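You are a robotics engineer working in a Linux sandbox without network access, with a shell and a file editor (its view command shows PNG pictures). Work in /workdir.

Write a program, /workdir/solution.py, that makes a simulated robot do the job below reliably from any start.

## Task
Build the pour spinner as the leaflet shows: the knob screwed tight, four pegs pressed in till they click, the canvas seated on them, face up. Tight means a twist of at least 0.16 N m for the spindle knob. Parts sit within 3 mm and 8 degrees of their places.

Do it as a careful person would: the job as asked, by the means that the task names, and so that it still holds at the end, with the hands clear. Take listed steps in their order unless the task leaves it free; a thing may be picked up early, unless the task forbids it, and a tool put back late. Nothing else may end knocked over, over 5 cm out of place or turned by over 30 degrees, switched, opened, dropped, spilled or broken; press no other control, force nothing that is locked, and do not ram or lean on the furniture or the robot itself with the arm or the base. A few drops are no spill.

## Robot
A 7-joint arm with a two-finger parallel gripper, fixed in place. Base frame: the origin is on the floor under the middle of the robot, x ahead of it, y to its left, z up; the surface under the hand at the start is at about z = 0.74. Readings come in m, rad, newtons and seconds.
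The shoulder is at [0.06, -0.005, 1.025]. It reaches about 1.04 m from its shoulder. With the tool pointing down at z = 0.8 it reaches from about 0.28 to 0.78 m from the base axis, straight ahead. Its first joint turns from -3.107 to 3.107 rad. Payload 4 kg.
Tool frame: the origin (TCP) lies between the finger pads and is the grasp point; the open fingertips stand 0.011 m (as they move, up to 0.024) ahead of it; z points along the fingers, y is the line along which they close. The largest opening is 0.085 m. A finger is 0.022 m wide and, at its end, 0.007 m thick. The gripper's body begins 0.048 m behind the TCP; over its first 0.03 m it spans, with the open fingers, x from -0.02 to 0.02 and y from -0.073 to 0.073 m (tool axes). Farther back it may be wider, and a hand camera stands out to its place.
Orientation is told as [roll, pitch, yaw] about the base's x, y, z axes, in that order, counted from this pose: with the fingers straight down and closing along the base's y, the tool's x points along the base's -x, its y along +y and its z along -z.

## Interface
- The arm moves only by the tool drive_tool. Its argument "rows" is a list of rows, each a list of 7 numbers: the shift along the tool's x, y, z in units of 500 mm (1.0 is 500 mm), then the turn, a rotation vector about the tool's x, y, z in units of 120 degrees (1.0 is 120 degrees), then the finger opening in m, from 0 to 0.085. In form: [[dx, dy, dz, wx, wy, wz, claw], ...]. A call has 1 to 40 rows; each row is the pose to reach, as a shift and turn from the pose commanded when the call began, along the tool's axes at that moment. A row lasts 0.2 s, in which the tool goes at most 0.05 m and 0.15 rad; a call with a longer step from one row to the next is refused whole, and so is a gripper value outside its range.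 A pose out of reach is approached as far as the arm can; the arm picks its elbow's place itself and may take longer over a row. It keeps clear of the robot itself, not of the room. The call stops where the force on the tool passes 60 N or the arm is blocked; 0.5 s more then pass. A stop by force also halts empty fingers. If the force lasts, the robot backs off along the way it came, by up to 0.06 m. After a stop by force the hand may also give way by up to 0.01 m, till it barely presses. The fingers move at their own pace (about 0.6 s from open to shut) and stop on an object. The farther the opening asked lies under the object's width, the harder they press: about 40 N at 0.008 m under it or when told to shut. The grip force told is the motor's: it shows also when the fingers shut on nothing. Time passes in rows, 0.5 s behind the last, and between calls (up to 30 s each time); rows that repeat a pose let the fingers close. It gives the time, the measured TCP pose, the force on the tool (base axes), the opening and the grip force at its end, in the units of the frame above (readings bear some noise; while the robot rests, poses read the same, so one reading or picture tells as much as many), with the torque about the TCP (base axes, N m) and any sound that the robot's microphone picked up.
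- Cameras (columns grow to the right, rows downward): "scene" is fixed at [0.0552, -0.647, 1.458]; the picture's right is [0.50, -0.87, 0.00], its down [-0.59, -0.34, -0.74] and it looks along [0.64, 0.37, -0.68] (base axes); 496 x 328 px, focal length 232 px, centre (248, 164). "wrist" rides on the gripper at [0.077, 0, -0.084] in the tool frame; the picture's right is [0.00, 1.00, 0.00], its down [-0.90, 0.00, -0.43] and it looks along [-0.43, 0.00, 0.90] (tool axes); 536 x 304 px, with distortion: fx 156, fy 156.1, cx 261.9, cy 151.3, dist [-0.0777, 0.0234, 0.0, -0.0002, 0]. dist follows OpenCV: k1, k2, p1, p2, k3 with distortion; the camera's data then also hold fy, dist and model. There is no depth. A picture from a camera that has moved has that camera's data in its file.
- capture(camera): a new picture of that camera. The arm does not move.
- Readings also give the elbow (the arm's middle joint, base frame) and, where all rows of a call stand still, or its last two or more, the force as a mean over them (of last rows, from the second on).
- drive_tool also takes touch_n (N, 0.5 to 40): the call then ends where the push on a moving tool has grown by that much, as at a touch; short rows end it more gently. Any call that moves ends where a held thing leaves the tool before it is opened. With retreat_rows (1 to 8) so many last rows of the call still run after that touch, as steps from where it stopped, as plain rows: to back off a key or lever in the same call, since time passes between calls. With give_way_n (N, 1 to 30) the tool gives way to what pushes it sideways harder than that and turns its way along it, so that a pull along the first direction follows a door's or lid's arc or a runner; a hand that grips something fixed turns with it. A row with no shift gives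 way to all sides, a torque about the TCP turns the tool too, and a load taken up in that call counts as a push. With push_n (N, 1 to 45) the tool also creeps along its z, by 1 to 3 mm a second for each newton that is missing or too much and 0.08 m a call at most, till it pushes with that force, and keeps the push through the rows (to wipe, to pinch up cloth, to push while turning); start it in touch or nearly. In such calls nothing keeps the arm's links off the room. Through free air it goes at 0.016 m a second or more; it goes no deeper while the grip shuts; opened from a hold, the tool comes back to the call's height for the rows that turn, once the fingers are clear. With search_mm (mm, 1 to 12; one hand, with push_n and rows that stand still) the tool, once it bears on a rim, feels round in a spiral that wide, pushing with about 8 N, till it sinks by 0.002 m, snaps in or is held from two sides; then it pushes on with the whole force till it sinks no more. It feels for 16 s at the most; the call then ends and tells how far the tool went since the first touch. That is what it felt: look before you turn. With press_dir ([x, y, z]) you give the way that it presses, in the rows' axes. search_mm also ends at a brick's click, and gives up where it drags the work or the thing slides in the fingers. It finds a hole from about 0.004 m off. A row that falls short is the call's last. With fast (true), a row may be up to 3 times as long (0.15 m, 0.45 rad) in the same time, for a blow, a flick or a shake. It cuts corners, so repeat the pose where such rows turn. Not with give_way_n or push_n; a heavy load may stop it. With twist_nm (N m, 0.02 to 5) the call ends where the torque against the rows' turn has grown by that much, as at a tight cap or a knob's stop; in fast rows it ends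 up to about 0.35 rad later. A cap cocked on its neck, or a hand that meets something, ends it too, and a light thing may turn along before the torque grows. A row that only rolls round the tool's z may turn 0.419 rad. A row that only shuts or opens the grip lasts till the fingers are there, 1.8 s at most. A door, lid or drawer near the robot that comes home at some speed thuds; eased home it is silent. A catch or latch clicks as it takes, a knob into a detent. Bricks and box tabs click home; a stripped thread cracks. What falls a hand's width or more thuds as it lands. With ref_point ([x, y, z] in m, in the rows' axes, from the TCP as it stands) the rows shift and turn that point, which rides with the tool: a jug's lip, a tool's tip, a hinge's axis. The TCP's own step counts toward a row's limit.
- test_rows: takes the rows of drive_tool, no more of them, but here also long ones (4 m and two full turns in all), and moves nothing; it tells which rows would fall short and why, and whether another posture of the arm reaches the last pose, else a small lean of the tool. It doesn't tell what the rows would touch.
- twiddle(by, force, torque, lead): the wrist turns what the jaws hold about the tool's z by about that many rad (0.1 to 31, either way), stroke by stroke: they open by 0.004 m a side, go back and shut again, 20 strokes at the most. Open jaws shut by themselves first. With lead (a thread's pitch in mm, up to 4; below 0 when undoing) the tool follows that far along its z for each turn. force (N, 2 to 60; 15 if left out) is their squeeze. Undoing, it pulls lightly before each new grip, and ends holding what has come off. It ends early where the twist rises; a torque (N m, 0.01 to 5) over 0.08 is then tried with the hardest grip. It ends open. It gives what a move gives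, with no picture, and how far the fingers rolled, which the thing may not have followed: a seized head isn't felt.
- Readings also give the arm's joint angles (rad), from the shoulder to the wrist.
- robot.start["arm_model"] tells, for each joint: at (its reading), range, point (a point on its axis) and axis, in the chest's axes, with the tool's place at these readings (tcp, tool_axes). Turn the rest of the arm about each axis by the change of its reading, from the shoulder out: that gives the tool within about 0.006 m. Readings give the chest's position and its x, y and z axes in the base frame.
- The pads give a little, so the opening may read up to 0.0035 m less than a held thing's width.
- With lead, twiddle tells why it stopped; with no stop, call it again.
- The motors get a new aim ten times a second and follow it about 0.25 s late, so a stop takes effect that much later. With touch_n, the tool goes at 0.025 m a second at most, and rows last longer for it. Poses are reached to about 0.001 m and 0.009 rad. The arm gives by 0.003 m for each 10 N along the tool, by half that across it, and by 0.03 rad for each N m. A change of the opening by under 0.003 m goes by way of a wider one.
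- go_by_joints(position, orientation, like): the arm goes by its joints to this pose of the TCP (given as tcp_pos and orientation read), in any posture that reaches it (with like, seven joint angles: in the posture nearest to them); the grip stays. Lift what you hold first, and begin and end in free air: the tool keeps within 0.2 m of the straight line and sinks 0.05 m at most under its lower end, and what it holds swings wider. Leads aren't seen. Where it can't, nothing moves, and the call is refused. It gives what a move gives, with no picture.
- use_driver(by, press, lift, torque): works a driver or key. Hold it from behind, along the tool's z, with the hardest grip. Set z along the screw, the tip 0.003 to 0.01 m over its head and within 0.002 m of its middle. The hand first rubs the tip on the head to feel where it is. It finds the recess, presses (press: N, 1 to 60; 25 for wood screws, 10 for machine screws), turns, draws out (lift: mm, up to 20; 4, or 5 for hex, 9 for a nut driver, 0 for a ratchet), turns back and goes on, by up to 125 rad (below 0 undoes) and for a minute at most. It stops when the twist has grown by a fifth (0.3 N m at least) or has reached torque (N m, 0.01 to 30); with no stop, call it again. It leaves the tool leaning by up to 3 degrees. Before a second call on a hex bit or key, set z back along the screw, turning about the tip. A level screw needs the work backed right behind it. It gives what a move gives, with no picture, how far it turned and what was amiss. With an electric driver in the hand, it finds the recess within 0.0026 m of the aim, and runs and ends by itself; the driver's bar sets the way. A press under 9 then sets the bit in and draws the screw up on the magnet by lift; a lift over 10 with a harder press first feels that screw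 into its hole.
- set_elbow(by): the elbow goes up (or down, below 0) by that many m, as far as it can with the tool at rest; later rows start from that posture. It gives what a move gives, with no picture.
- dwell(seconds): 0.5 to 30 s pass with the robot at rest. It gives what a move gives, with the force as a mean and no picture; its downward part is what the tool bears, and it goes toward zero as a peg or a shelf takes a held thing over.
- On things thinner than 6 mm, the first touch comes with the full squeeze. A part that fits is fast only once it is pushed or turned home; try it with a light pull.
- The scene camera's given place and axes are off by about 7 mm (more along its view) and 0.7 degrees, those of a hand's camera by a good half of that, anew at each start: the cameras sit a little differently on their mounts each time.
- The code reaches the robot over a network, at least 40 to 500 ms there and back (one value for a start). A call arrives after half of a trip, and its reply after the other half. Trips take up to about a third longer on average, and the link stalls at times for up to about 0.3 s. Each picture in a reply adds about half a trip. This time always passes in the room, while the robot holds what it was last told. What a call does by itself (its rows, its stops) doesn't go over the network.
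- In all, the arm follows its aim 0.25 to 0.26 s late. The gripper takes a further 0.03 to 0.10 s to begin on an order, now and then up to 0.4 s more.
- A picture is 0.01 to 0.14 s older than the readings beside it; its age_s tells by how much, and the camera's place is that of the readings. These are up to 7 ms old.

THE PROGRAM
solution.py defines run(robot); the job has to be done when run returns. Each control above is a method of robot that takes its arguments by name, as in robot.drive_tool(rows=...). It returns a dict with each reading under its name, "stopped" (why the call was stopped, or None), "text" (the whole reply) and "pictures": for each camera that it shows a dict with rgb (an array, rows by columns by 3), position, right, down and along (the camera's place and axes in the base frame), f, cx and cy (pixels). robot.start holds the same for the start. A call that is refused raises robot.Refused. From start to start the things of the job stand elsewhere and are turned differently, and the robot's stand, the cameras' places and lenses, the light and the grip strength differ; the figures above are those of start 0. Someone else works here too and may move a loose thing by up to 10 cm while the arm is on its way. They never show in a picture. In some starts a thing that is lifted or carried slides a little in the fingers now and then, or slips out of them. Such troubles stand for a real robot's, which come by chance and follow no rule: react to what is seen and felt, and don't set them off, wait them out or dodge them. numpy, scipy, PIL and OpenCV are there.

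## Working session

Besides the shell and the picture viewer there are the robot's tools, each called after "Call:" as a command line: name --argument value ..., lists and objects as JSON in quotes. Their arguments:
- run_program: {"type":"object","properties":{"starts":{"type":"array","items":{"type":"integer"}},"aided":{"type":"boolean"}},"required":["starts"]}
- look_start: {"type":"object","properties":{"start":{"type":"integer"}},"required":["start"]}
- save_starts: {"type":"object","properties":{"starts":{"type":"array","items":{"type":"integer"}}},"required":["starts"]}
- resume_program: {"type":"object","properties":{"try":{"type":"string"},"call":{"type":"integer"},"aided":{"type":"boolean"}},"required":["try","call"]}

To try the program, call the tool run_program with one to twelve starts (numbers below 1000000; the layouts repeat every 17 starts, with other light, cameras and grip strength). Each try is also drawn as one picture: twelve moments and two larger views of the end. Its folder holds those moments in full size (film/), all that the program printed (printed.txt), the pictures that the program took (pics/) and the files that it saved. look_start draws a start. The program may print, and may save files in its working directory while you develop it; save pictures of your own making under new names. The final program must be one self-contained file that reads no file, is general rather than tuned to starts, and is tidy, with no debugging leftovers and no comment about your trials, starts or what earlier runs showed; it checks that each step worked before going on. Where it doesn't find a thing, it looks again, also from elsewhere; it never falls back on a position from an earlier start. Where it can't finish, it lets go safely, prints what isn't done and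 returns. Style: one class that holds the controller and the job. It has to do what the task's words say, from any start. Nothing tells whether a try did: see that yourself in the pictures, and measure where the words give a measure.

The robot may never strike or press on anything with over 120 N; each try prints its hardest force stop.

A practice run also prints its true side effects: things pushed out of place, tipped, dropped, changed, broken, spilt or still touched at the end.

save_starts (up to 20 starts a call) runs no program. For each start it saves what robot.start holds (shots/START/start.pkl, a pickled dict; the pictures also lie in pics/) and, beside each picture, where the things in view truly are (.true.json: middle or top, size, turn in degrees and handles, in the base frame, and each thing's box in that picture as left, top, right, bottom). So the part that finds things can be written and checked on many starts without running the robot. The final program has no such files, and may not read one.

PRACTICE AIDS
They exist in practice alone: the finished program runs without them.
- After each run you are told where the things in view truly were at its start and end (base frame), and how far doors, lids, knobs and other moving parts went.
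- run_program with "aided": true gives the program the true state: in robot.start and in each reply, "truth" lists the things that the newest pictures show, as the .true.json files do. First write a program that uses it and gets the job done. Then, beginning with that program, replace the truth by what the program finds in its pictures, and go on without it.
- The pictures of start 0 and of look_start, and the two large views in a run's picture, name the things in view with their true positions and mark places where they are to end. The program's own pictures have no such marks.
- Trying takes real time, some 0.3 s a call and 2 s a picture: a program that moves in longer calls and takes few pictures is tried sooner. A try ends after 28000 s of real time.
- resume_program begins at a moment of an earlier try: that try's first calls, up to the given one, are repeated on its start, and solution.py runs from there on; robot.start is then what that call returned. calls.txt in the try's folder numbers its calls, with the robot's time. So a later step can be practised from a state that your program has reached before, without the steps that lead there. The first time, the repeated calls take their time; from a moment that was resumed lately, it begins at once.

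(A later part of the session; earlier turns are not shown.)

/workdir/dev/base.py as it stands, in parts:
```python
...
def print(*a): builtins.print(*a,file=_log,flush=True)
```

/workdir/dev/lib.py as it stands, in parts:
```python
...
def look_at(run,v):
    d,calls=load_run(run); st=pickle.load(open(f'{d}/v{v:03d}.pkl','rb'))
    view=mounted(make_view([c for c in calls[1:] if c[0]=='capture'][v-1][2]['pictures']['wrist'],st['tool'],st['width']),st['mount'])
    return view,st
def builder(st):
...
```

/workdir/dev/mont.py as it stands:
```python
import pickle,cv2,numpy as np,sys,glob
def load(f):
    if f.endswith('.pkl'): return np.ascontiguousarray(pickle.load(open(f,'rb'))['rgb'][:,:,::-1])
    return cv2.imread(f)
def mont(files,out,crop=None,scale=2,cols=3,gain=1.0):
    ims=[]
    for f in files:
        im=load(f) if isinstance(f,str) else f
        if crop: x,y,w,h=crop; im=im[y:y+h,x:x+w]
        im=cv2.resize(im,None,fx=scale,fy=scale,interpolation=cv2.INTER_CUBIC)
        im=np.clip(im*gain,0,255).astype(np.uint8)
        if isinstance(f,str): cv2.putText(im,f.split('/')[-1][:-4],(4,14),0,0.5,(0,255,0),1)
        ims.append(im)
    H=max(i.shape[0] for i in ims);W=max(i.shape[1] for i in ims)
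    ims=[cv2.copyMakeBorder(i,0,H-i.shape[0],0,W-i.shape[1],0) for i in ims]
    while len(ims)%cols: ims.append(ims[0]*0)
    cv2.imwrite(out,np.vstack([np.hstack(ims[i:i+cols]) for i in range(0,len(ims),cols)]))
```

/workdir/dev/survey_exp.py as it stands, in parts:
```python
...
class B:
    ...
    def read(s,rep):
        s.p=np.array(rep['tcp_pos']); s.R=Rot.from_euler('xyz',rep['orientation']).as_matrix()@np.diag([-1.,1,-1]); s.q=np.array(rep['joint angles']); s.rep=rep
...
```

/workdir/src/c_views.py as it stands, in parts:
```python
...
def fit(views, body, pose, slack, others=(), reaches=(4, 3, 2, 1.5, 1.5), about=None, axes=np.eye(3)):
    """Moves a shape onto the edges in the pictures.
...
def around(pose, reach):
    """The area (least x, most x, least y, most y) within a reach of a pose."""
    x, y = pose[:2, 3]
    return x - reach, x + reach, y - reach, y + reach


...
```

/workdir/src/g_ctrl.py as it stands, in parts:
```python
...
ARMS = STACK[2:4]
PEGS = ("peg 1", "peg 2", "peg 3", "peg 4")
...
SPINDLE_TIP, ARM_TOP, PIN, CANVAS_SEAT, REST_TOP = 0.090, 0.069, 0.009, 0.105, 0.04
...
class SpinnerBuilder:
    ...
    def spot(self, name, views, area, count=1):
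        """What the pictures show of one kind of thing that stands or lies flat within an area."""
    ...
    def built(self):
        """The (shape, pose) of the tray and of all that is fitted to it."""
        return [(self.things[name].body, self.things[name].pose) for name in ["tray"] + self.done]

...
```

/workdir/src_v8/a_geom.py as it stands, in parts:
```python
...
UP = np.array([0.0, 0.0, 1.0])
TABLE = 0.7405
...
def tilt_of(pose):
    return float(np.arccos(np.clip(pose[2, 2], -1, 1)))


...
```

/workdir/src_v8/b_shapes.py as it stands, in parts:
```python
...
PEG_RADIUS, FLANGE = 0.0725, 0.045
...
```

Call:
run_program --starts '[157,158,159,160,161,162,163,164,165,166,167,168]' --aided true

```text
start 157: the program ran to its end; ended at 607 s after 270 calls; force stops 0; side effects: none; picture: runs/037_start157/film.png
truly, at the start (base frame, m): ball bearing middle [0.84, 0.095, 0.745], turned -86.0 degrees; hub disc middle [0.653, -0.128, 0.747], turned -88.0 degrees; brass collar middle [0.575, 0.015, 0.745], turned -152.0 degrees; blue spinner arm middle [0.612, -0.048, 0.747], turned 169.0 degrees; orange spinner arm middle [0.426, -0.119, 0.747], turned 63.0 degrees; square canvas middle [0.636, -0.603, 0.788], turned -94.0 degrees; canvas peg middle [0.422, -0.517, 0.767], turned 179.0 degrees; canvas peg middle [0.399, -0.288, 0.767], turned -52.0 degrees; canvas peg middle [0.365, -0.414, 0.767], turned -97.0 degrees; canvas peg middle [0.598, -0.483, 0.767], turned -55.0 degrees; spindle knob middle [0.744, 0.07, 0.749], turned 11.0 degrees; spinner base middle [0.621, -0.32, 0.785], turned -90.0 degrees; peg rack middle [0.606, -0.51, 0.748], turned -90.0 degrees
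truly, at the end (base frame, m): square canvas middle [0.62, -0.321, 0.853], turned -135.0 degrees; spinner base middle [0.621, -0.32, 0.785], turned -90.0 degrees; pour spinner leaflet middle [0.873, -0.26, 0.873], turned -87.0 degrees; peg rack middle [0.606, -0.51, 0.748], turned -90.0 degrees; canvas rest middle [0.636, -0.603, 0.76], turned -94.0 degrees
The pour spinner is built.

start 158: the program ran to its end; ended at 847 s after 346 calls; force stops 0; side effects: none; picture: runs/037_start158/film.png
truly, at the start (base frame, m): ball bearing middle [0.593, 0.428, 0.745], turned 144.0 degrees; hub disc middle [0.685, 0.263, 0.747], turned -155.0 degrees; brass collar middle [0.367, 0.07, 0.745], turned 21.0 degrees; blue spinner arm middle [0.62, 0.119, 0.747], turned -7.0 degrees; orange spinner arm middle [0.5, 0.288, 0.747], turned 14.0 degrees; square canvas middle [0.743, -0.432, 0.788], turned -76.0 degrees; canvas peg middle [0.649, -0.251, 0.75], turned 151.0 degrees; canvas peg middle [0.55, -0.372, 0.767], turned -34.0 degrees; canvas peg middle [0.761, -0.242, 0.767], turned -59.0 degrees; canvas peg middle [0.425, -0.102, 0.767], turned -39.0 degrees; spindle knob middle [0.425, 0.128, 0.749], turned -161.0 degrees
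truly, at the end (base frame, m): blue spinner arm middle [0.621, -0.071, 0.802], turned -89.0 degrees; orange spinner arm middle [0.621, -0.071, 0.802], turned -1.0 degrees; square canvas middle [0.62, -0.07, 0.854], turned -135.0 degrees; spinner base middle [0.621, -0.07, 0.785], turned -90.0 degrees; pour spinner leaflet middle [0.895, -0.06, 0.873], turned -91.0 degrees; peg rack middle [0.6, -0.3, 0.748], turned -86.0 degrees
The pour spinner is built.

start 159: the program ran to its end; ended at 763 s after 362 calls; force stops 0; side effects: none; picture: runs/037_start159/film.png
truly, at the start (base frame, m): ball bearing middle [0.768, -0.074, 0.745], turned -6.0 degrees; hub disc middle [0.769, 0.061, 0.747], turned -68.0 degrees; brass collar middle [0.76, -0.15, 0.745], turned 5.0 degrees; blue spinner arm middle [0.653, -0.069, 0.747], turned 70.0 degrees; orange spinner arm middle [0.41, -0.253, 0.747], turned 142.0 degrees; square canvas middle [0.61, -0.654, 0.788], turned -89.0 degrees; canvas peg middle [0.571, -0.493, 0.767], turned -89.0 degrees; canvas peg middle [0.49, -0.402, 0.767], turned -164.0 degrees; canvas peg middle [0.465, -0.503, 0.767], turned 69.0 degrees; canvas peg middle [0.674, -0.481, 0.75], turned 26.0 degrees; spindle knob middle [0.566, -0.003, 0.749], turned 25.0 degrees
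truly, at the end (base frame, m): blue spinner arm middle [0.671, -0.32, 0.802], turned -76.0 degrees; orange spinner arm middle [0.671, -0.32, 0.802], turned -164.0 degrees; square canvas middle [0.671, -0.321, 0.854], turned -121.0 degrees; spinner base middle [0.671, -0.32, 0.785], turned -90.0 degrees; pour spinner leaflet middle [0.938, -0.413, 0.873], turned -89.0 degrees; peg rack middle [0.708, -0.547, 0.748], turned -113.0 degrees
The pour spinner is built.

start 160: the program ran to its end; ended at 638 s after 241 calls; force stops 0; side effects: none; picture: runs/037_start160/film.png
truly, at the start (base frame, m): ball bearing middle [0.891, 0.057, 0.745], turned -1.0 degrees; hub disc middle [0.443, 0.219, 0.747], turned -23.0 degrees; brass collar middle [0.539, 0.002, 0.745], turned 11.0 degrees; blue spinner arm middle [0.344, 0.122, 0.747], turned -107.0 degrees; orange spinner arm middle [0.552, 0.092, 0.747], turned -27.0 degrees; square canvas middle [0.639, -0.496, 0.788], turned -74.0 degrees; canvas peg middle [0.42, -0.295, 0.767], turned 78.0 degrees; canvas peg middle [0.438, -0.196, 0.767], turned -10.0 degrees; canvas peg middle [0.428, -0.241, 0.767], turned 1.0 degrees; canvas peg middle [0.377, -0.249, 0.767], turned 109.0 degrees; spindle knob middle [0.63, 0.292, 0.749], turned 32.0 degrees; peg rack middle [0.606, -0.36, 0.748], turned -90.0 degrees; spinner base middle [0.621, -0.17, 0.785], turned -90.0 degrees
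truly, at the end (base frame, m): blue spinner arm middle [0.621, -0.17, 0.802], turned 92.0 degrees; orange spinner arm middle [0.621, -0.17, 0.802], turned 1.0 degrees; square canvas middle [0.621, -0.17, 0.854], turned -134.0 degrees; spinner base middle [0.621, -0.17, 0.785], turned -90.0 degrees; peg rack middle [0.606, -0.36, 0.748], turned -90.0 degrees; pour spinner leaflet middle [0.87, -0.276, 0.873], turned -91.0 degrees; canvas rest middle [0.639, -0.496, 0.76], turned -74.0 degrees
The pour spinner is built.

start 161: the program ran to its end; ended at 724 s after 288 calls; force stops 0; side effects: none; picture: runs/037_start161/film.png
truly, at the start (base frame, m): ball bearing middle [0.427, -0.212, 0.745], turned 37.0 degrees; hub disc middle [0.712, 0.097, 0.747], turned 175.0 degrees; brass collar middle [0.629, 0.062, 0.745], turned -35.0 degrees; blue spinner arm middle [0.498, 0.085, 0.747], turned -23.0 degrees; orange spinner arm middle [0.463, -0.056, 0.747], turned -38.0 degrees; square canvas middle [0.636, -0.703, 0.788], turned -86.0 degrees; canvas peg middle [0.449, -0.486, 0.767], turned -115.0 degrees; canvas peg middle [0.545, -0.582, 0.767], turned 103.0 degrees; canvas peg middle [0.369, -0.288, 0.767], turned -104.0 degrees; canvas peg middle [0.746, -0.499, 0.767], turned -133.0 degrees; spindle knob middle [0.712, -0.003, 0.749], turned -10.0 degrees; spinner base middle [0.621, -0.32, 0.785], turned -90.0 degrees
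truly, at the end (base frame, m): blue spinner arm middle [0.621, -0.32, 0.802], turned -91.0 degrees; orange spinner arm middle [0.621, -0.32, 0.802], turned 1.0 degrees; square canvas middle [0.622, -0.321, 0.854], turned -135.0 degrees; spinner base middle [0.621, -0.32, 0.785], turned -90.0 degrees; peg rack middle [0.606, -0.51, 0.748], turned -90.0 degrees; pour spinner leaflet middle [0.881, -0.257, 0.873], turned -90.0 degrees
The pour spinner is built.

start 162: the program ran to its end; ended at 685 s after 282 calls; force stops 0; side effects: none; picture: runs/037_start162/film.png
truly, at the start (base frame, m): ball bearing middle [0.394, -0.194, 0.745], turned -40.0 degrees; hub disc middle [0.571, 0.075, 0.747], turned -136.0 degrees; brass collar middle [0.704, -0.04, 0.745], turned 85.0 degrees; blue spinner arm middle [0.587, -0.095, 0.747], turned -3.0 degrees; orange spinner arm middle [0.385, 0.007, 0.747], turned 81.0 degrees; square canvas middle [0.598, -0.578, 0.788], turned -79.0 degrees; canvas peg middle [0.408, -0.544, 0.767], turned -18.0 degrees; canvas peg middle [0.448, -0.193, 0.767], turned 86.0 degrees; canvas peg middle [0.353, -0.39, 0.767], turned 64.0 degrees; spindle knob middle [0.593, -0.003, 0.749], turned 165.0 degrees; spinner base middle [0.621, -0.27, 0.785], turned -90.0 degrees
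truly, at the end (base frame, m): blue spinner arm middle [0.621, -0.27, 0.802], turned -90.0 degrees; orange spinner arm middle [0.621, -0.27, 0.802], turned 0.0 degrees; square canvas middle [0.622, -0.271, 0.853], turned -136.0 degrees; spinner base middle [0.621, -0.27, 0.785], turned -90.0 degrees; peg rack middle [0.606, -0.46, 0.748], turned -90.0 degrees; pour spinner leaflet middle [0.892, -0.332, 0.873], turned -91.0 degrees; canvas rest middle [0.598, -0.578, 0.76], turned -79.0 degrees
the orange arm slipped out of the fingers; trying again
The pour spinner is built.

start 163: the program ran to its end; ended at 595 s after 271 calls; force stops 0; side effects: none; picture: runs/037_start163/film.png
truly, at the start (base frame, m): ball bearing middle [0.475, 0.1, 0.745], turned 141.0 degrees; hub disc middle [0.583, 0.268, 0.747], turned -112.0 degrees; brass collar middle [0.44, 0.292, 0.745], turned 116.0 degrees; blue spinner arm middle [0.652, 0.144, 0.747], turned -8.0 degrees; orange spinner arm middle [0.728, 0.219, 0.747], turned -167.0 degrees; square canvas middle [0.564, -0.44, 0.788], turned -72.0 degrees; canvas peg middle [0.747, -0.264, 0.767], turned -42.0 degrees; canvas peg middle [0.824, -0.313, 0.767], turned 143.0 degrees; canvas peg middle [0.694, -0.319, 0.767], turned 169.0 degrees; canvas peg middle [0.454, -0.199, 0.767], turned 131.0 degrees; spindle knob middle [0.47, 0.186, 0.749], turned 72.0 degrees; spinner base middle [0.621, -0.07, 0.785], turned -90.0 degrees
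truly, at the end (base frame, m): blue spinner arm middle [0.621, -0.07, 0.802], turned -95.0 degrees; orange spinner arm middle [0.621, -0.07, 0.802], turned 174.0 degrees; square canvas middle [0.622, -0.07, 0.854], turned -141.0 degrees; spinner base middle [0.621, -0.07, 0.785], turned -90.0 degrees; peg rack middle [0.606, -0.26, 0.748], turned -90.0 degrees; pour spinner leaflet middle [0.882, -0.063, 0.873], turned -89.0 degrees
The pour spinner is built.

start 164: the program ran to its end; ended at 719 s after 309 calls; force stops 0; side effects: none; picture: runs/037_start164/film.png
truly, at the start (base frame, m): ball bearing middle [0.492, -0.127, 0.745], turned -37.0 degrees; hub disc middle [0.616, -0.041, 0.747], turned -166.0 degrees; brass collar middle [0.487, -0.012, 0.745], turned 155.0 degrees; blue spinner arm middle [0.653, -0.176, 0.747], turned 25.0 degrees; orange spinner arm middle [0.533, 0.074, 0.747], turned 149.0 degrees; square canvas middle [0.601, -0.71, 0.788], turned -119.0 degrees; canvas peg middle [0.339, -0.487, 0.767], turned -76.0 degrees; canvas peg middle [0.405, -0.452, 0.767], turned -2.0 degrees; canvas peg middle [0.418, -0.306, 0.767], turned -122.0 degrees; canvas peg middle [0.738, -0.603, 0.767], turned -153.0 degrees; spindle knob middle [0.381, -0.249, 0.749], turned 63.0 degrees
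truly, at the end (base frame, m): blue spinner arm middle [0.621, -0.37, 0.802], turned -91.0 degrees; orange spinner arm middle [0.621, -0.37, 0.802], turned -180.0 degrees; square canvas middle [0.619, -0.368, 0.854], turned -136.0 degrees; spinner base middle [0.621, -0.37, 0.785], turned -90.0 degrees; peg rack middle [0.606, -0.56, 0.748], turned -90.0 degrees; pour spinner leaflet middle [0.89, -0.37, 0.873], turned -90.0 degrees
The pour spinner is built.

start 165: the program ran to its end; ended at 772 s after 331 calls; force stops 0; side effects: none; picture: runs/037_start165/film.png
truly, at the start (base frame, m): ball bearing middle [0.756, -0.001, 0.745], turned 88.0 degrees; hub disc middle [0.715, -0.087, 0.747], turned -143.0 degrees; brass collar middle [0.6, -0.135, 0.745], turned 56.0 degrees; blue spinner arm middle [0.428, -0.157, 0.747], turned 71.0 degrees; orange spinner arm middle [0.602, 0.016, 0.747], turned -116.0 degrees; square canvas middle [0.781, -0.654, 0.788], turned -100.0 degrees; canvas peg middle [0.485, -0.355, 0.767], turned 164.0 degrees; canvas peg middle [0.463, -0.289, 0.767], turned -70.0 degrees; canvas peg middle [0.433, -0.484, 0.767], turned 26.0 degrees; canvas peg middle [0.722, -0.538, 0.774], turned -92.0 degrees; spindle knob middle [0.672, 0.188, 0.749], turned -172.0 degrees; spout ring middle [0.622, 0.513, 0.753], turned -65.0 degrees
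truly, at the end (base frame, m): blue spinner arm middle [0.671, -0.32, 0.802], turned 89.0 degrees; orange spinner arm middle [0.671, -0.32, 0.802], turned 180.0 degrees; square canvas middle [0.671, -0.318, 0.855], turned -46.0 degrees; spinner base middle [0.671, -0.32, 0.785], turned -90.0 degrees; pour spinner leaflet middle [0.939, -0.296, 0.873], turned -89.0 degrees; peg rack middle [0.647, -0.536, 0.748], turned -92.0 degrees
The pour spinner is built.

start 166: the program ran to its end; ended at 923 s after 419 calls; force stops 0; side effects: none; picture: runs/037_start166/film.png
truly, at the start (base frame, m): ball bearing middle [0.511, 0.199, 0.745], turned -115.0 degrees; hub disc middle [0.627, 0.242, 0.747], turned -168.0 degrees; brass collar middle [0.356, 0.031, 0.745], turned 11.0 degrees; blue spinner arm middle [0.399, -0.072, 0.747], turned 40.0 degrees; orange spinner arm middle [0.602, 0.003, 0.747], turned 43.0 degrees; square canvas middle [0.685, -0.598, 0.788], turned -84.0 degrees; canvas peg middle [0.485, -0.41, 0.767], turned -102.0 degrees; canvas peg middle [0.635, -0.386, 0.767], turned 58.0 degrees; canvas peg middle [0.67, -0.397, 0.75], turned -86.0 degrees; canvas peg middle [0.451, -0.236, 0.767], turned -29.0 degrees; spindle knob middle [0.749, 0.003, 0.749], turned 178.0 degrees; spinner base middle [0.621, -0.22, 0.785], turned -90.0 degrees
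truly, at the end (base frame, m): blue spinner arm middle [0.621, -0.22, 0.802], turned 91.0 degrees; orange spinner arm middle [0.621, -0.22, 0.802], turned 0.0 degrees; square canvas middle [0.622, -0.219, 0.853], turned -134.0 degrees; spinner base middle [0.621, -0.22, 0.785], turned -90.0 degrees; pour spinner leaflet middle [0.883, -0.271, 0.873], turned -89.0 degrees; peg rack middle [0.662, -0.45, 0.748], turned -56.0 degrees
the blue arm slipped out of the fingers; trying again
the blue arm slipped out of the fingers; trying again
the blue arm is not down on the spindle; trying again
The pour spinner is built.

start 167: the program ran to its end; ended at 1933 s after 985 calls; force stops 0; side effects: none; picture: runs/037_start167/film.png
truly, at the start (base frame, m): ball bearing middle [0.717, -0.108, 0.745], turned -166.0 degrees; hub disc middle [0.616, 0.045, 0.747], turned 96.0 degrees; blue spinner arm middle [0.449, 0.089, 0.747], turned 40.0 degrees; orange spinner arm middle [0.565, -0.05, 0.747], turned -25.0 degrees; square canvas middle [0.608, -0.698, 0.788], turned -116.0 degrees; canvas peg middle [0.454, -0.384, 0.767], turned 139.0 degrees; canvas peg middle [0.696, -0.547, 0.75], turned 170.0 degrees; canvas peg middle [0.485, -0.561, 0.767], turned -150.0 degrees; canvas peg middle [0.818, -0.571, 0.767], turned -133.0 degrees; spindle knob middle [0.635, -0.149, 0.749], turned -69.0 degrees
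truly, at the end (base frame, m): hub disc middle [0.621, -0.321, 0.788], turned 97.0 degrees; brass collar middle [0.621, -0.32, 0.814], turned 30.0 degrees; blue spinner arm middle [0.621, -0.32, 0.802], turned 33.0 degrees; orange spinner arm middle [0.621, -0.32, 0.802], turned 125.0 degrees; square canvas middle [0.608, -0.698, 0.788], turned -116.0 degrees; canvas peg middle [0.56, -0.358, 0.828], turned -78.0 degrees; canvas peg middle [0.682, -0.281, 0.828], turned 171.0 degrees; canvas peg middle [0.581, -0.262, 0.828], turned -10.0 degrees; canvas peg middle [0.663, -0.379, 0.828], turned -150.0 degrees; spindle knob middle [0.621, -0.32, 0.828], turned -36.0 degrees; canvas rest middle [0.608, -0.698, 0.76], turned -116.0 degrees; peg rack middle [0.611, -0.501, 0.748], turned -88.0 degrees
the peg 2 slipped out of the fingers; trying again
the peg 3 slipped out of the fingers; trying again
the peg 3 could not be taken up; trying again
the peg 3 could not be taken up; trying again
the peg 3 could not be taken up; trying again
Stopped: the peg 3 could not be taken up
Not fitted: peg 3, canvas

start 168: the program ran to its end; ended at 661 s after 290 calls; force stops 0; side effects: none; picture: runs/037_start168/film.png
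truly, at the start (base frame, m): ball bearing middle [0.622, -0.1, 0.745], turned -10.0 degrees; hub disc middle [0.435, -0.188, 0.747], turned 127.0 degrees; brass collar middle [0.622, 0.007, 0.745], turned 12.0 degrees; blue spinner arm middle [0.735, 0.153, 0.747], turned -35.0 degrees; orange spinner arm middle [0.495, 0.138, 0.747], turned 3.0 degrees; square canvas middle [0.589, -0.654, 0.788], turned -72.0 degrees; canvas peg middle [0.374, -0.378, 0.767], turned -96.0 degrees; canvas peg middle [0.74, -0.537, 0.767], turned -92.0 degrees; canvas peg middle [0.456, -0.361, 0.767], turned 177.0 degrees; canvas peg middle [0.676, -0.527, 0.767], turned 85.0 degrees; spindle knob middle [0.393, -0.053, 0.749], turned -83.0 degrees
truly, at the end (base frame, m): blue spinner arm middle [0.621, -0.27, 0.802], turned -92.0 degrees; orange spinner arm middle [0.621, -0.27, 0.802], turned -1.0 degrees; square canvas middle [0.622, -0.271, 0.854], turned -137.0 degrees; spinner base middle [0.621, -0.27, 0.785], turned -90.0 degrees; peg rack middle [0.606, -0.46, 0.748], turned -90.0 degrees; pour spinner leaflet middle [0.892, -0.261, 0.873], turned -90.0 degrees
the peg 2 slipped out of the fingers; trying again
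The pour spinner is built.
```

```bash
cd /workdir; n=$(grep -n "PRINT the peg 3 slipped" runs/037_start167/log.txt | cut -d: -f1); sed -n "$((n-24)),$((n+45))p" runs/037_start167/log.txt | grep -v "look v" | cut -c1-230; for s in 157 158 159 160 161 162 163 164 165 166 168; do echo $s; grep "seated" runs/037_start$s/log.txt | cut -c1-150; done
```

```text
  confirm True sup 0.70/124 peg 3 true [0.485, -0.561, 0.767] err [-1.   1.2  0.5] tilt 0.0/0 
    #230 drive 1  [0.4824, -0.5573, 0.8374] F [0.1, 1.1, -0.8]  w 0.0256 t 566.8  
    #231 drive 1  [0.4816, -0.5584, 0.8373] F [0.3, 0.6, -0.3]  w 0.0256 t 567.7  
    #232 drive 1  [0.4817, -0.5582, 0.8371] F [-0.6, 0.1, 0.1]  w 0.0256 t 568.5  
    #233 drive 13 {'touch_n': 4} [0.4848, -0.5607, 0.8121] F [1.2, 0.2, -0.6] [0.03, -0.01, 0.02] w 0.0256 t 571.8  
  touch False 
    #234 drive 1  [0.4849, -0.5602, 0.8135] F [0.1, 0.3, 1.1]  w 0.0256 t 572.7  
    #235 drive 1  [0.485, -0.5601, 0.8124] F [0.0, -0.3, -0.2]  w 0.0095 t 573.8  
    #236 drive 3  [0.4849, -0.5602, 0.8531] F [-0.3, 0.7, -0.3]  w 0.0095 t 575.0  
  grasp True w 0.0095 
    #237 drive 9  [0.6923, -0.3198, 0.8889] F [-0.9, -1.0, -0.5]  w 0.0092 t 577.6  
  prior         [-10.9   0.2  71.1] peg 3 true [0.693, -0.319, 0.843] err [-1.7 -0.3  1. ] tilt 0.6/0
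  in hand sup 0.70/67 [-11.3   0.1  71.8] peg 3 true [0.693, -0.319, 0.843] err [-1.7 -0.2  0.2] tilt 0.7/0 
  spindle sup 0.74/523 [ 0.6202 -0.3194] tray true [0.621, -0.32, 0.785] err [-0.8  0.6  0. ] tilt 0.0/0 
  rotor True sup 0.73/331 yaw -88.4 blue arm true [0.621, -0.32, 0.802] err [-0.7  0.6 -0.1] tilt 1.0/0 yawerr 0.6 
    #239 drive 1  [0.6935, -0.3179, 0.8861] F [0.8, 0.4, -0.1]  w 0.0092 t 579.0  
    #240 drive 1  [0.6933, -0.318, 0.8853] F [0.1, 0.8, 0.2]  w 0.0092 t 579.8  
    #241 drive 1  [0.6939, -0.3178, 0.8863] F [0.5, 1.2, 0.2]  w 0.0092 t 580.7  
    #242 drive 1  [0.6938, -0.3186, 0.886] F [-0.6, 0.3, -0.7]  w 0.0092 t 581.6  
    #243 drive 8 {'touch_n': 2} [0.6937, -0.3186, 0.8803] F [-0.2, 0.3, 0.7] [0.0, -0.02, 0.0] w 0.0092 t 583.3 stopped in row 5: the force on the tool changed by as much as was aske 
  touch True z 0.0671 
    #244 drive 2 {'push_n': 15, 'press_dir': [-0.14182670916408266, 0.007697815259755351, 0.9898615702248034], 'search_mm': 3} [0.6914, -0.319, 0.8768] F [-0.8, 0.8, 1.6]  w 0.0 t 593.7 stopped in row 2: it sank and bears again, o
PRINT the peg 3 slipped out of the fingers; trying again
== press_peg peg 3 #244
== search peg 3 #244
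    #245 drive 4  [0.6381, -0.2915, 0.931] F [-0.1, 0.7, -0.4]  w 0.0852 t 595.2  
  spindle sup 0.59/837 [ 0.6203 -0.3189] tray true [0.621, -0.32, 0.785] err [-0.7  1.1  0. ] tilt 0.0/0 
  rotor True sup 0.76/602 yaw -87.7 blue arm true [0.621, -0.32, 0.802] err [-1.   1.1  0.2] tilt 1.2/0 yawerr 0.3 
    #247 drive 10  [0.6409, -0.3229, 0.9366] F [0.5, 0.7, -0.4]  w 0.0852 t 598.3  
  spindle sup 0.57/840 [ 0.6203 -0.3193] tray true [0.621, -0.32, 0.785] err [-0.7  0.7  0. ] tilt 0.0/0 
  rotor True sup 0.68/678 yaw -87.6 blue arm true [0.621, -0.32, 0.802] err [-0.9  0.8  0.2] tilt 0.6/0 yawerr 0.4 
  spot peg 3 [(array([ 0.693, -0.311,  0.804]), np.float64(0.73), 0.0)] 
  grip peg 3 direct True cost 0.21 lean 8 open 0.025 posture [ 0.68  1.22 -0.07] 
    #249 drive 10  [0.6869, -0.3076, 0.9362] F [0.3, 0.2, 0.5]  w 0.0244 t 603.2  
  confirm True sup 0.69/124 peg 3 true [0.693, -0.314, 0.828] err [0.5 1.6 3.5] tilt 0.0/6 
    #251 drive 1  [0.6907, -0.3114, 0.9016] F [-0.4, -0.6, 0.5]  w 0.0244 t 605.1  
    #252 drive 1  [0.6909, -0.3098, 0.9001] F [-0.2, -0.7, 0.7]  w 0.0244 t 606.8  
    #253 drive 1  [0.6907, -0.3112, 0.9003] F [0.4, 0.3, 0.3]  w 0.0244 t 607.6  
    #254 drive 13 {'touch_n': 4} [0.6939, -0.3126, 0.8766] F [0.0, 0.3, -0.3] [-0.01, 0.0, -0.05] w 0.0244 t 610.9  
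  touch False 
    #255 drive 1  [0.6939, -0.3126, 0.8759] F [-0.1, 0.2, 0.1]  w 0.0244 t 611.8  
    #256 drive 1  [0.6939, -0.3128, 0.8767] F [0.7, -0.3, 1.8]  w 0.0001 t 613.0  
    #257 drive 1  [0.6938, -0.3126, 0.8754] F [-0.2, -0.1, 0.1]  w 0.0247 t 614.1  
    #258 drive 1  [0.6938, -0.3127, 0.8764] F [-0.1, 0.2, -0.8]  w 0.0247 t 615.0  
    #259 drive 3  [0.6872, -0.309, 0.9257] F [1.0, -0.1, 0.8]  w 0.0247 t 616.4  
  grasp False w 0.0247 
  grip peg 3 direct True cost 0.21 lean 8 open 0.025 posture [ 0.68  1.22 -0.07] 
    #260 drive 2  [0.6865, -0.3087, 0.9363] F [0.5, 0.2, 0.2]  w 0.0247 t 617.8  
  confirm False sup 0.23/124 peg 3 true [0.691, -0.318, 0.828] err [2.5 5.6 3.5] tilt 0.0/4 
== search peg 3 #261
    #262 drive 3  [0.6402, -0.2863, 0.9331] F [0.2, -0.5, 0.2]  w 0.0855 t 619.4  
  spindle sup 0.57/838 [ 0.6205 -0.3191] tray true [0.621, -0.32, 0.785] err [-0.5  0.9  0. ] tilt 0.0/0 
  rotor True sup 0.77/589 yaw -88.4 blue arm true [0.621, -0.32, 0.802] err [-0.9  1.1  0.2] tilt 0.5/0 yawerr -0.4 
    #264 drive 10  [0.643, -0.3176, 0.9365] F [-0.1, 0.2, -0.5]  w 0.0855 t 622.5  
  spindle sup 0.57/839 [ 0.6204 -0.3191] tray true [0.621, -0.32, 0.785] err [-0.6  0.9  0. ] tilt 0.0/0 
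  rotor True sup 0.70/666 yaw -88.2 blue arm true [0.621, -0.32, 0.802] err [-1.   1.1  0.2] tilt 0.2/0 yawerr -0.2 
  spot peg 3 [(array([ 0.69 , -0.317,  0.804]), np.float64(0.61), 0.0)] 
  grip peg 3 direct True cost 0.21 lean 8 open 0.025 posture [ 0.68  1.21 -0.06] 
    #266 drive 10  [0.683, -0.3127, 0.9353] F [-0.1, -0.4, -0.2]  w 0.0241 t 627.5  
  confirm True sup 0.67/124 peg 3 true [0.691, -0.318, 0.828] err [-1.1 -0.4  3.5] tilt 0.0/4 
    #268 drive 1  [0.6876, -0.3178, 0.9027] F [-0.1, -0.2, 1.4]  w 0.0241 t 628.6  
157
  seated True off [-1.4 -1.5  0.7] canvas true [0.619, -0.322, 0.853] err [0.2 0.5 0.7] tilt 0.4/0 yawerr -0.0 
  seated True off [-0.9 -1.1  0.5] canvas true [0.62, -0.321, 0.853] err [-0.3 -0.1  0.5] tilt 0.3/0 yawerr -0.0 
158
  seated True off [-3.1 -2.4  0.2] canvas true [0.618, -0.073, 0.854] err [-0.  -0.8 -0.8] tilt 0.3/0 yawerr 0.4 
  seated True off [-1.   0.1  0.1] canvas true [0.62, -0.07, 0.854] err [-0.1 -1.5 -0.9] tilt 0.3/0 yawerr 0.5 
159
  seated True off [ 2.  -1.8  2. ] canvas true [0.673, -0.321, 0.854] err [-1.5 -0.9  1. ] tilt 1.0/1 yawerr -0.2 
  seated True off [-3.3  2.   1.9] canvas true [0.667, -0.318, 0.854] err [-0.9 -0.1  0.9] tilt 1.3/1 yawerr -0.2 
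  seated True off [ 0.8 -0.8  1.2] canvas true [0.671, -0.321, 0.854] err [-0.8  0.   0.2] tilt 1.0/1 yawerr -0.4 
160
  seated True off [-2.1 -0.9  0.5] canvas true [0.619, -0.171, 0.854] err [-0.1 -0.2 -0.5] tilt 0.4/0 yawerr 0.3 
  seated True off [-1.   0.   0.5] canvas true [0.621, -0.17, 0.854] err [-1.  -0.3 -0.5] tilt 0.5/0 yawerr 0.2 
161
  seated True off [ 0.5 -2.5  1.1] canvas true [0.622, -0.323, 0.854] err [ 0.1 -0.2  0.1] tilt 0.3/0 yawerr -0.2 
  seated True off [-1.9  1.7  1.3] canvas true [0.62, -0.319, 0.854] err [-0.5 -0.4  0.3] tilt 0.3/0 yawerr -0.1 
  seated True off [ 0.1 -0.4  1.1] canvas true [0.622, -0.321, 0.854] err [-0.2 -0.1  0.1] tilt 0.3/0 yawerr 0.1 
162
  seated True off [ 0.9 -1.1  0.3] canvas true [0.622, -0.271, 0.853] err [-0.9 -0.1  0.3] tilt 0.2/0 yawerr 0.4 
163
  seated True off [-2.  -2.5  0.8] canvas true [0.619, -0.072, 0.854] err [ 0.3 -0.4 -0.2] tilt 0.4/0 yawerr 0.1 
  seated True off [ 0.9 -0.3  0.9] canvas true [0.622, -0.07, 0.854] err [ 0.3  0.5 -0.1] tilt 0.4/0 yawerr -0.0 
164
  seated True off [ 1.8 -1.4  0.7] canvas true [0.623, -0.371, 0.854] err [-0.3 -0.2 -0.3] tilt 0.6/1 yawerr -0.2 
  seated True off [-2.3  3.   0.9] canvas true [0.618, -0.367, 0.854] err [ 0.6  0.4 -0.1] tilt 0.7/0 yawerr 0.1 
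  seated True off [ 1.4 -0.9  0.6] canvas true [0.622, -0.371, 0.854] err [ 0.4  0.4 -0.4] tilt 0.5/0 yawerr -0.1 
  seated True off [-1.5  1.6  0.5] canvas true [0.619, -0.368, 0.854] err [ 0.4 -0.1 -0.5] tilt 0.6/0 yawerr -0.1 
165
  seated True off [-1.  -3.7  1.3] canvas true [0.67, -0.324, 0.855] err [-0.4 -0.8 -0.7] tilt 1.1/1 yawerr -0.1 
  seated True off [-4.   2.   1.3] canvas true [0.667, -0.318, 0.855] err [-0.6 -1.1 -0.7] tilt 1.3/1 yawerr -0.4 
  seated True off [ 0.3 -1.7  1.4] canvas true [0.672, -0.322, 0.855] err [-0.8 -0.9 -0.6] tilt 1.0/1 yawerr 0.2 
  seated True off [-0.5  2.1  1.2] canvas true [0.671, -0.318, 0.855] err [-0.7 -1.  -0.8] tilt 0.9/1 yawerr -0.3 
166
  seated True off [-1.2 -1.2 -0. ] canvas true [0.62, -0.221, 0.853] err [-1.2 -2.  -0. ] tilt 0.8/0 yawerr -0.4 
  seated True off [-1.7 -1.2  0.7] canvas true [0.62, -0.221, 0.853] err [-0.8 -0.6  0.7] tilt 0.5/0 yawerr -0.2 
  seated True off [0.7 1.  0.5] canvas true [0.622, -0.219, 0.853] err [-0.5 -0.6  0.5] tilt 0.1/0 yawerr -0.2 
168
  seated True off [-2.1  0.6  0.3] canvas true [0.62, -0.27, 0.854] err [ 0.2  0.5 -0.7] tilt 0.3/0 yawerr -0.0 
  seated True off [ 0.6 -0.4  0.5] canvas true [0.622, -0.271, 0.854] err [ 0.6  0.5 -0.5] tilt 0.2/0 yawerr 0.2 
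```

```bash
cd /workdir; grep -c "click\|snap" runs/037_start167/log.txt; grep "heard" runs/037_start167/log.txt | cut -c1-60,150-330; echo; n=$(grep -n "== stack blue arm" runs/037_start166/log.txt | head -1 | cut -d: -f1); m=$(grep -n "== stack orange arm" runs/037_start166/log.txt | head -1 | cut -d: -f1); sed -n "$n,${m}p" runs/037_start166/log.txt | grep -v "look v\|spindle sup\|prior" | grep -v "^    #.*t [0-9.]*  $" | cut -c1-170
```

```text
8
    #164 drive 2 {'push_n': 15, 'press_dir': [0.004299586412.8674] F [0.1, 0.5, 2.1]  w 0.0099 t 444.2 stopped in row 2: it sank and bears again, or is held from two sides;  {'the tool went since the first touch': [0.0006, 0.0, -0.0055], 'he
    #182 drive 4  [0.6197, -0.0991, 0.9491] F [-0.4, 0.6, 0.
    #223 drive 2 {'push_n': 15, 'press_dir': [0.006307252237679] F [-0.1, -0.3, 2.7]  w 0.0101 t 555.6 stopped in row 2: it sank and bears again, or is held from two sides;  {'the tool went since the first touch': [0.002, 0.0, -0.0052], 'hea
    #244 drive 2 {'push_n': 15, 'press_dir': [-0.141826709168] F [-0.8, 0.8, 1.6]  w 0.0 t 593.7 stopped in row 2: it sank and bears again, or is held from two sides;  {'the tool went since the first touch': [-0.0027, 0.0, -0.0026], 'heard':
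    #444 drive 2 {'push_n': 15, 'press_dir': [-0.1506207806686] F [-0.9, 0.0, 1.5]  w 0.0094 t 900.0 stopped in row 2: it sank and bears again, or is held from two sides;  {'the tool went since the first touch': [0.0014, -0.0004, -0.0061], '

== stack blue arm #63
  grip blue arm direct True cost 0.24 lean 8 open 0.038 posture [0.36 0.47 0.65] 
  confirm True sup 0.85/356 blue arm true [0.399, -0.072, 0.747] err [-0.2 -0.4  0. ] tilt 0.0/0 yawerr -0.2 
  touch False 
  grasp True w 0.0221 
    #73 drive 19  [0.5416, -0.1611, 0.873] F [0.3, -0.1, -0.3]  w 0.0001 t 127.1 stopped in row 15: the held thing left the tool; the commanded pose is 
PRINT the blue arm slipped out of the fingers; trying again
== stack blue arm #73
== search blue arm #73
  fallen blue arm S 0.46 floor 0.000 blue arm true [0.475, -0.161, 0.769] err [-1.1  0.6 -0. ] tilt 162.1/161 yawerr 0.0 [6s]
  fallen blue arm S 0.47 floor 0.000 blue arm true [0.475, -0.161, 0.769] err [-1.3  0.5 -0.1] tilt 161.4/161 yawerr 0.1 [11s]
  grip blue arm direct False cost 6.17 lean 32 open 0.040 posture [0.53 1.14 0.07] 
  confirm True sup 0.77/219 blue arm true [0.475, -0.161, 0.769] err [-1.4 -0.9 -0.1] tilt 161.4/161 yawerr 0.1 
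  touch False 
  grasp True w 0.0218 
== put_down  #89
    #94 drive 18 {'touch_n': 2} [0.579, 0.2176, 0.8049] F [-0.2, -0.1, 0.4] [-0.03, -0.03, 0.02] w 0.0218 t 177.4 stopped in row 16: the force on the tool changed by as m
  touch True z 0.0841 
  let go tilt 77 
== search blue arm #96
  fallen blue arm S 0.50 floor 0.000 blue arm true [0.456, 0.218, 0.747] err [-0.6  0.6  0. ] tilt 0.0/0 yawerr -0.0 [8s]
  fallen blue arm S 0.50 floor 0.000 blue arm true [0.456, 0.218, 0.747] err [-0.7  0.5  0. ] tilt 0.0/0 yawerr -0.1 [11s]
  grip blue arm direct True cost 0.02 lean 0 open 0.038 posture [ 0.43  0.53 -0.56] 
  confirm True sup 0.79/360 blue arm true [0.456, 0.218, 0.747] err [-0.7 -0.3  0. ] tilt 0.0/0 yawerr -0.1 
  touch False 
  grasp True w 0.022 
    #113 drive 14  [0.5278, -0.0074, 0.8697] F [-1.0, -3.2, 0.5]  w 0.0001 t 223.9 stopped in row 10: the held thing left the tool; the commanded pose is {'heard': 'thud'
PRINT the blue arm slipped out of the fingers; trying again
== stack blue arm #113
== search blue arm #113
  fallen blue arm S 0.48 floor 0.000 blue arm true [0.481, 0.102, 0.747] err [ 0. -0.  0.] tilt 0.0/0 yawerr 0.1 [8s]
  fallen blue arm S 0.52 floor 0.000 blue arm true [0.481, 0.102, 0.747] err [0.4 0.  0. ] tilt 0.0/0 yawerr 0.1 [10s]
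  grip blue arm direct True cost 0.01 lean 0 open 0.038 posture [ 0.41  0.48 -0.46] 
  confirm True sup 0.83/360 blue arm true [0.481, 0.102, 0.747] err [-0.6 -0.3  0. ] tilt 0.0/0 yawerr 0.1 
  touch False 
  grasp True w 0.0219 
  in hand sup 0.83/282 [28.8  0.6 25.3] blue arm true [0.619, -0.222, 0.853] err [-0.6  1.  -0.2] tilt 0.0/0 yawerr -0.2 
    #135 drive 20 {'touch_n': 5} [0.6214, -0.1905, 0.8437] F [-1.8, 0.1, -0.5] [0.05, 0.03, -0.07] w 0.0219 t 273.4 stopped in row 11: the force on the tool changed by as
  touch True z 0.0779 
    #136 drive 2 {'push_n': 6, 'press_dir': [0.0016907061234845357, 0.004418841937697868, 0.999988807611732], 'search_mm': 3} [0.6182, -0.1912, 0.8203] F [-3.8, 3.9, 6.0]
  feel False clicks 0 z 0.0549 
  let go tilt 0 
  height None blue arm true [0.621, -0.22, 0.802] err [-1.  -0.1  0. ] tilt 0.0/0 yawerr -6.0 
  height 5.2 blue arm true [0.621, -0.22, 0.802] err [-0.1 -0.5  5.2] tilt 0.6/0 yawerr -1.8 
PRINT the blue arm is not down on the spindle; trying again
== stack blue arm #142
  grip blue arm direct False cost 0.50 lean 0 open 0.040 posture [ 0.64  1.13 -1.05] 
  confirm True sup 0.64/341 blue arm true [0.621, -0.22, 0.802] err [-0.5 -0.8  5.2] tilt 0.6/0 yawerr 0.0 
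  touch False 
  grasp True w 0.0219 
== put_down  #152
    #154 drive 18 {'touch_n': 2} [0.5461, 0.186, 0.7719] F [-1.2, -0.5, -0.2] [0.01, -0.08, -0.03] w 0.0219 t 322.8 stopped in row 12: the force on the tool changed by as
  touch True z 0.0058 
  let go tilt 1 
== search blue arm #156
  fallen blue arm S 0.44 floor 0.000 blue arm true [0.502, 0.161, 0.747] err [-0.2  0.   0. ] tilt 0.0/0 yawerr -0.5 [7s]
  fallen blue arm S 0.47 floor 0.000 blue arm true [0.502, 0.161, 0.747] err [-0.4  0.1  0. ] tilt 0.0/0 yawerr -0.4 [10s]
  grip blue arm direct True cost 0.00 lean 0 open 0.038 posture [0.45 0.56 0.18] 
  confirm True sup 0.84/361 blue arm true [0.502, 0.161, 0.747] err [ 0.1 -0.9  0. ] tilt 0.0/0 yawerr -0.4 
  touch False 
  grasp True w 0.0218 
  in hand sup 0.79/282 [28.5  0.6 25.2] blue arm true [0.62, -0.22, 0.852] err [0.1 0.9 0.1] tilt 0.3/0 yawerr -0.8 
    #176 drive 3 {'touch_n': 5} [0.6204, -0.1916, 0.8207] F [-0.7, 0.0, -0.6] [-0.02, -0.02, 0.01] w 0.0218 t 374.9 stopped in row 3: the force on the tool changed by as 
  touch True z 0.0550 
  let go tilt 0 
  height 0.6 blue arm true [0.621, -0.221, 0.802] err [-0.7  0.6  0. ] tilt 0.0/0 yawerr 0.1 
== stack orange arm #180
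```

```bash
cd /workdir; grep "heard" runs/037_start167/log.txt | grep -o "#[0-9]* \|'heard'.*" | paste - -; grep -h "search_mm" runs/037*/log.txt | grep "'push_n': \(15\|18\|20\)" | grep -o "'push_n': [0-9]*\|w 0.0[0-9]* \|'heard.*" | tr '\n' ' ' | sed "s/'push_n'/\n/g" | awk '{print $2,($4<0.005?"LOST":"held"),$6,$7}' | sort | uniq -c; ls -la runs/037_start167/calls.pkl; grep "confirm.*peg 3" runs/037_start167/log.txt | cut -c1-110 | awk 'NR%5==1'
```

```text
#164 	'heard': 'snap'}
#182 	'heard': 'thud'}
#223 	'heard': 'snap'}
#244 	'heard': 'snap'}
#444 	'heard': 'snap'}
      1  LOST  
      1 15 LOST 'snap'} 
      3 15 held  
     44 15 held 'snap'} 
      3 18 held 'snap'} 
-rw-r--r-- 1 agent agent 107217741 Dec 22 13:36 runs/037_start167/calls.pkl
  confirm True sup 0.70/124 peg 3 true [0.485, -0.561, 0.767] err [-1.   1.2  0.5] tilt 0.0/0 
  confirm True sup 0.61/125 peg 3 true [0.674, -0.274, 0.828] err [-0.8 -0.7  3.5] tilt 0.0/4 
  confirm True sup 0.70/131 peg 3 true [0.576, -0.265, 0.828] err [ 0.5 -1.1  3.5] tilt 0.0/3 
  confirm True sup 0.64/131 peg 3 true [0.58, -0.259, 0.828] err [0.9 1.5 3.5] tilt 0.0/4 
  confirm True sup 0.71/131 peg 3 true [0.554, -0.348, 0.828] err [ 1.3 -0.5  3.5] tilt 0.0/4 
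  confirm True sup 0.74/130 peg 3 true [0.553, -0.3, 0.828] err [ 1.4 -0.4  3.5] tilt 0.0/4 
  confirm True sup 0.63/132 peg 3 true [0.632, -0.251, 0.828] err [-0.2 -0.8  3.5] tilt 0.0/5 
  confirm True sup 0.63/132 peg 3 true [0.627, -0.25, 0.828] err [ 0.1 -1.5  3.5] tilt 0.0/5 
  confirm False sup 0.32/130 peg 3 true [0.581, -0.262, 0.828] err [ 7.8 -1.8  8.5] tilt 0.0/4 
```

```bash
cd /workdir; cat > /tmp/t6.py <<'EOF'
exec(open('/workdir/dev/lib.py').read())
import re
log=open('runs/037_start167/log.txt').read()
for m in list(re.finditer(r'== search peg 3(.*?)spot peg 3',log,re.S))[::2]:
    ks=[int(k) for k in re.findall(r'look v(\d+)',m[1])]
    L=[look_at('037_start167',k) for k in ks]; vs=[l[0] for l in L]; st=pickle.load(open(f'runs/037_start167/v{ks[-1]+1:03d}.pkl','rb'))
    b=builder(st); t=b.things.pop('peg 3',None)
    if t is None: continue
    b.handled={'peg 3'}; out=[]
    for v in vs: v.known=[(th.body,th.pose) for n,th in b.things.items() if n in (*b.done,*PEGS)]
    for h in (0,0.005,0.009):
        b.floors=lambda n:[(ARM_TOP-h,a) for a in ARMS]
        r=b.spot('peg 3',vs,around(t.pose,0.22)); out.append(r and round(r[0].score,2))
    r=fit(vs,t.body,t.pose,(0.003,0.003,0.006,0.08,0.08,0),b.built(),about=FLANGE*UP)
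    print(ks,[float(o or 0) for o in out],'free z %.1f tilt %.0f sup %.2f'%(1e3*(r.pose[2,3]-TABLE),np.degrees(tilt_of(r.pose)),r.support))
EOF
python /tmp/t6.py
```

```text
[46, 47] [0.6, 0.73, 0.74] free z 61.6 tilt 2 sup 0.80
[55, 56] [0.49, 0.6, 0.64] free z 62.3 tilt 6 sup 0.73
[67, 68] [0.53, 0.64, 0.52] free z 61.7 tilt 4 sup 0.74
[76, 77] [0.58, 0.7, 0.72] free z 61.5 tilt 1 sup 0.80
[101, 102] [0.59, 0.69, 0.71] free z 61.3 tilt 4 sup 0.76
[110, 111] [0.57, 0.68, 0.69] free z 62.3 tilt 3 sup 0.76
[118, 119] [0.53, 0.64, 0.67] free z 61.7 tilt 4 sup 0.74
[142, 143] [0.59, 0.68, 0.54] free z 62.7 tilt 4 sup 0.80
```

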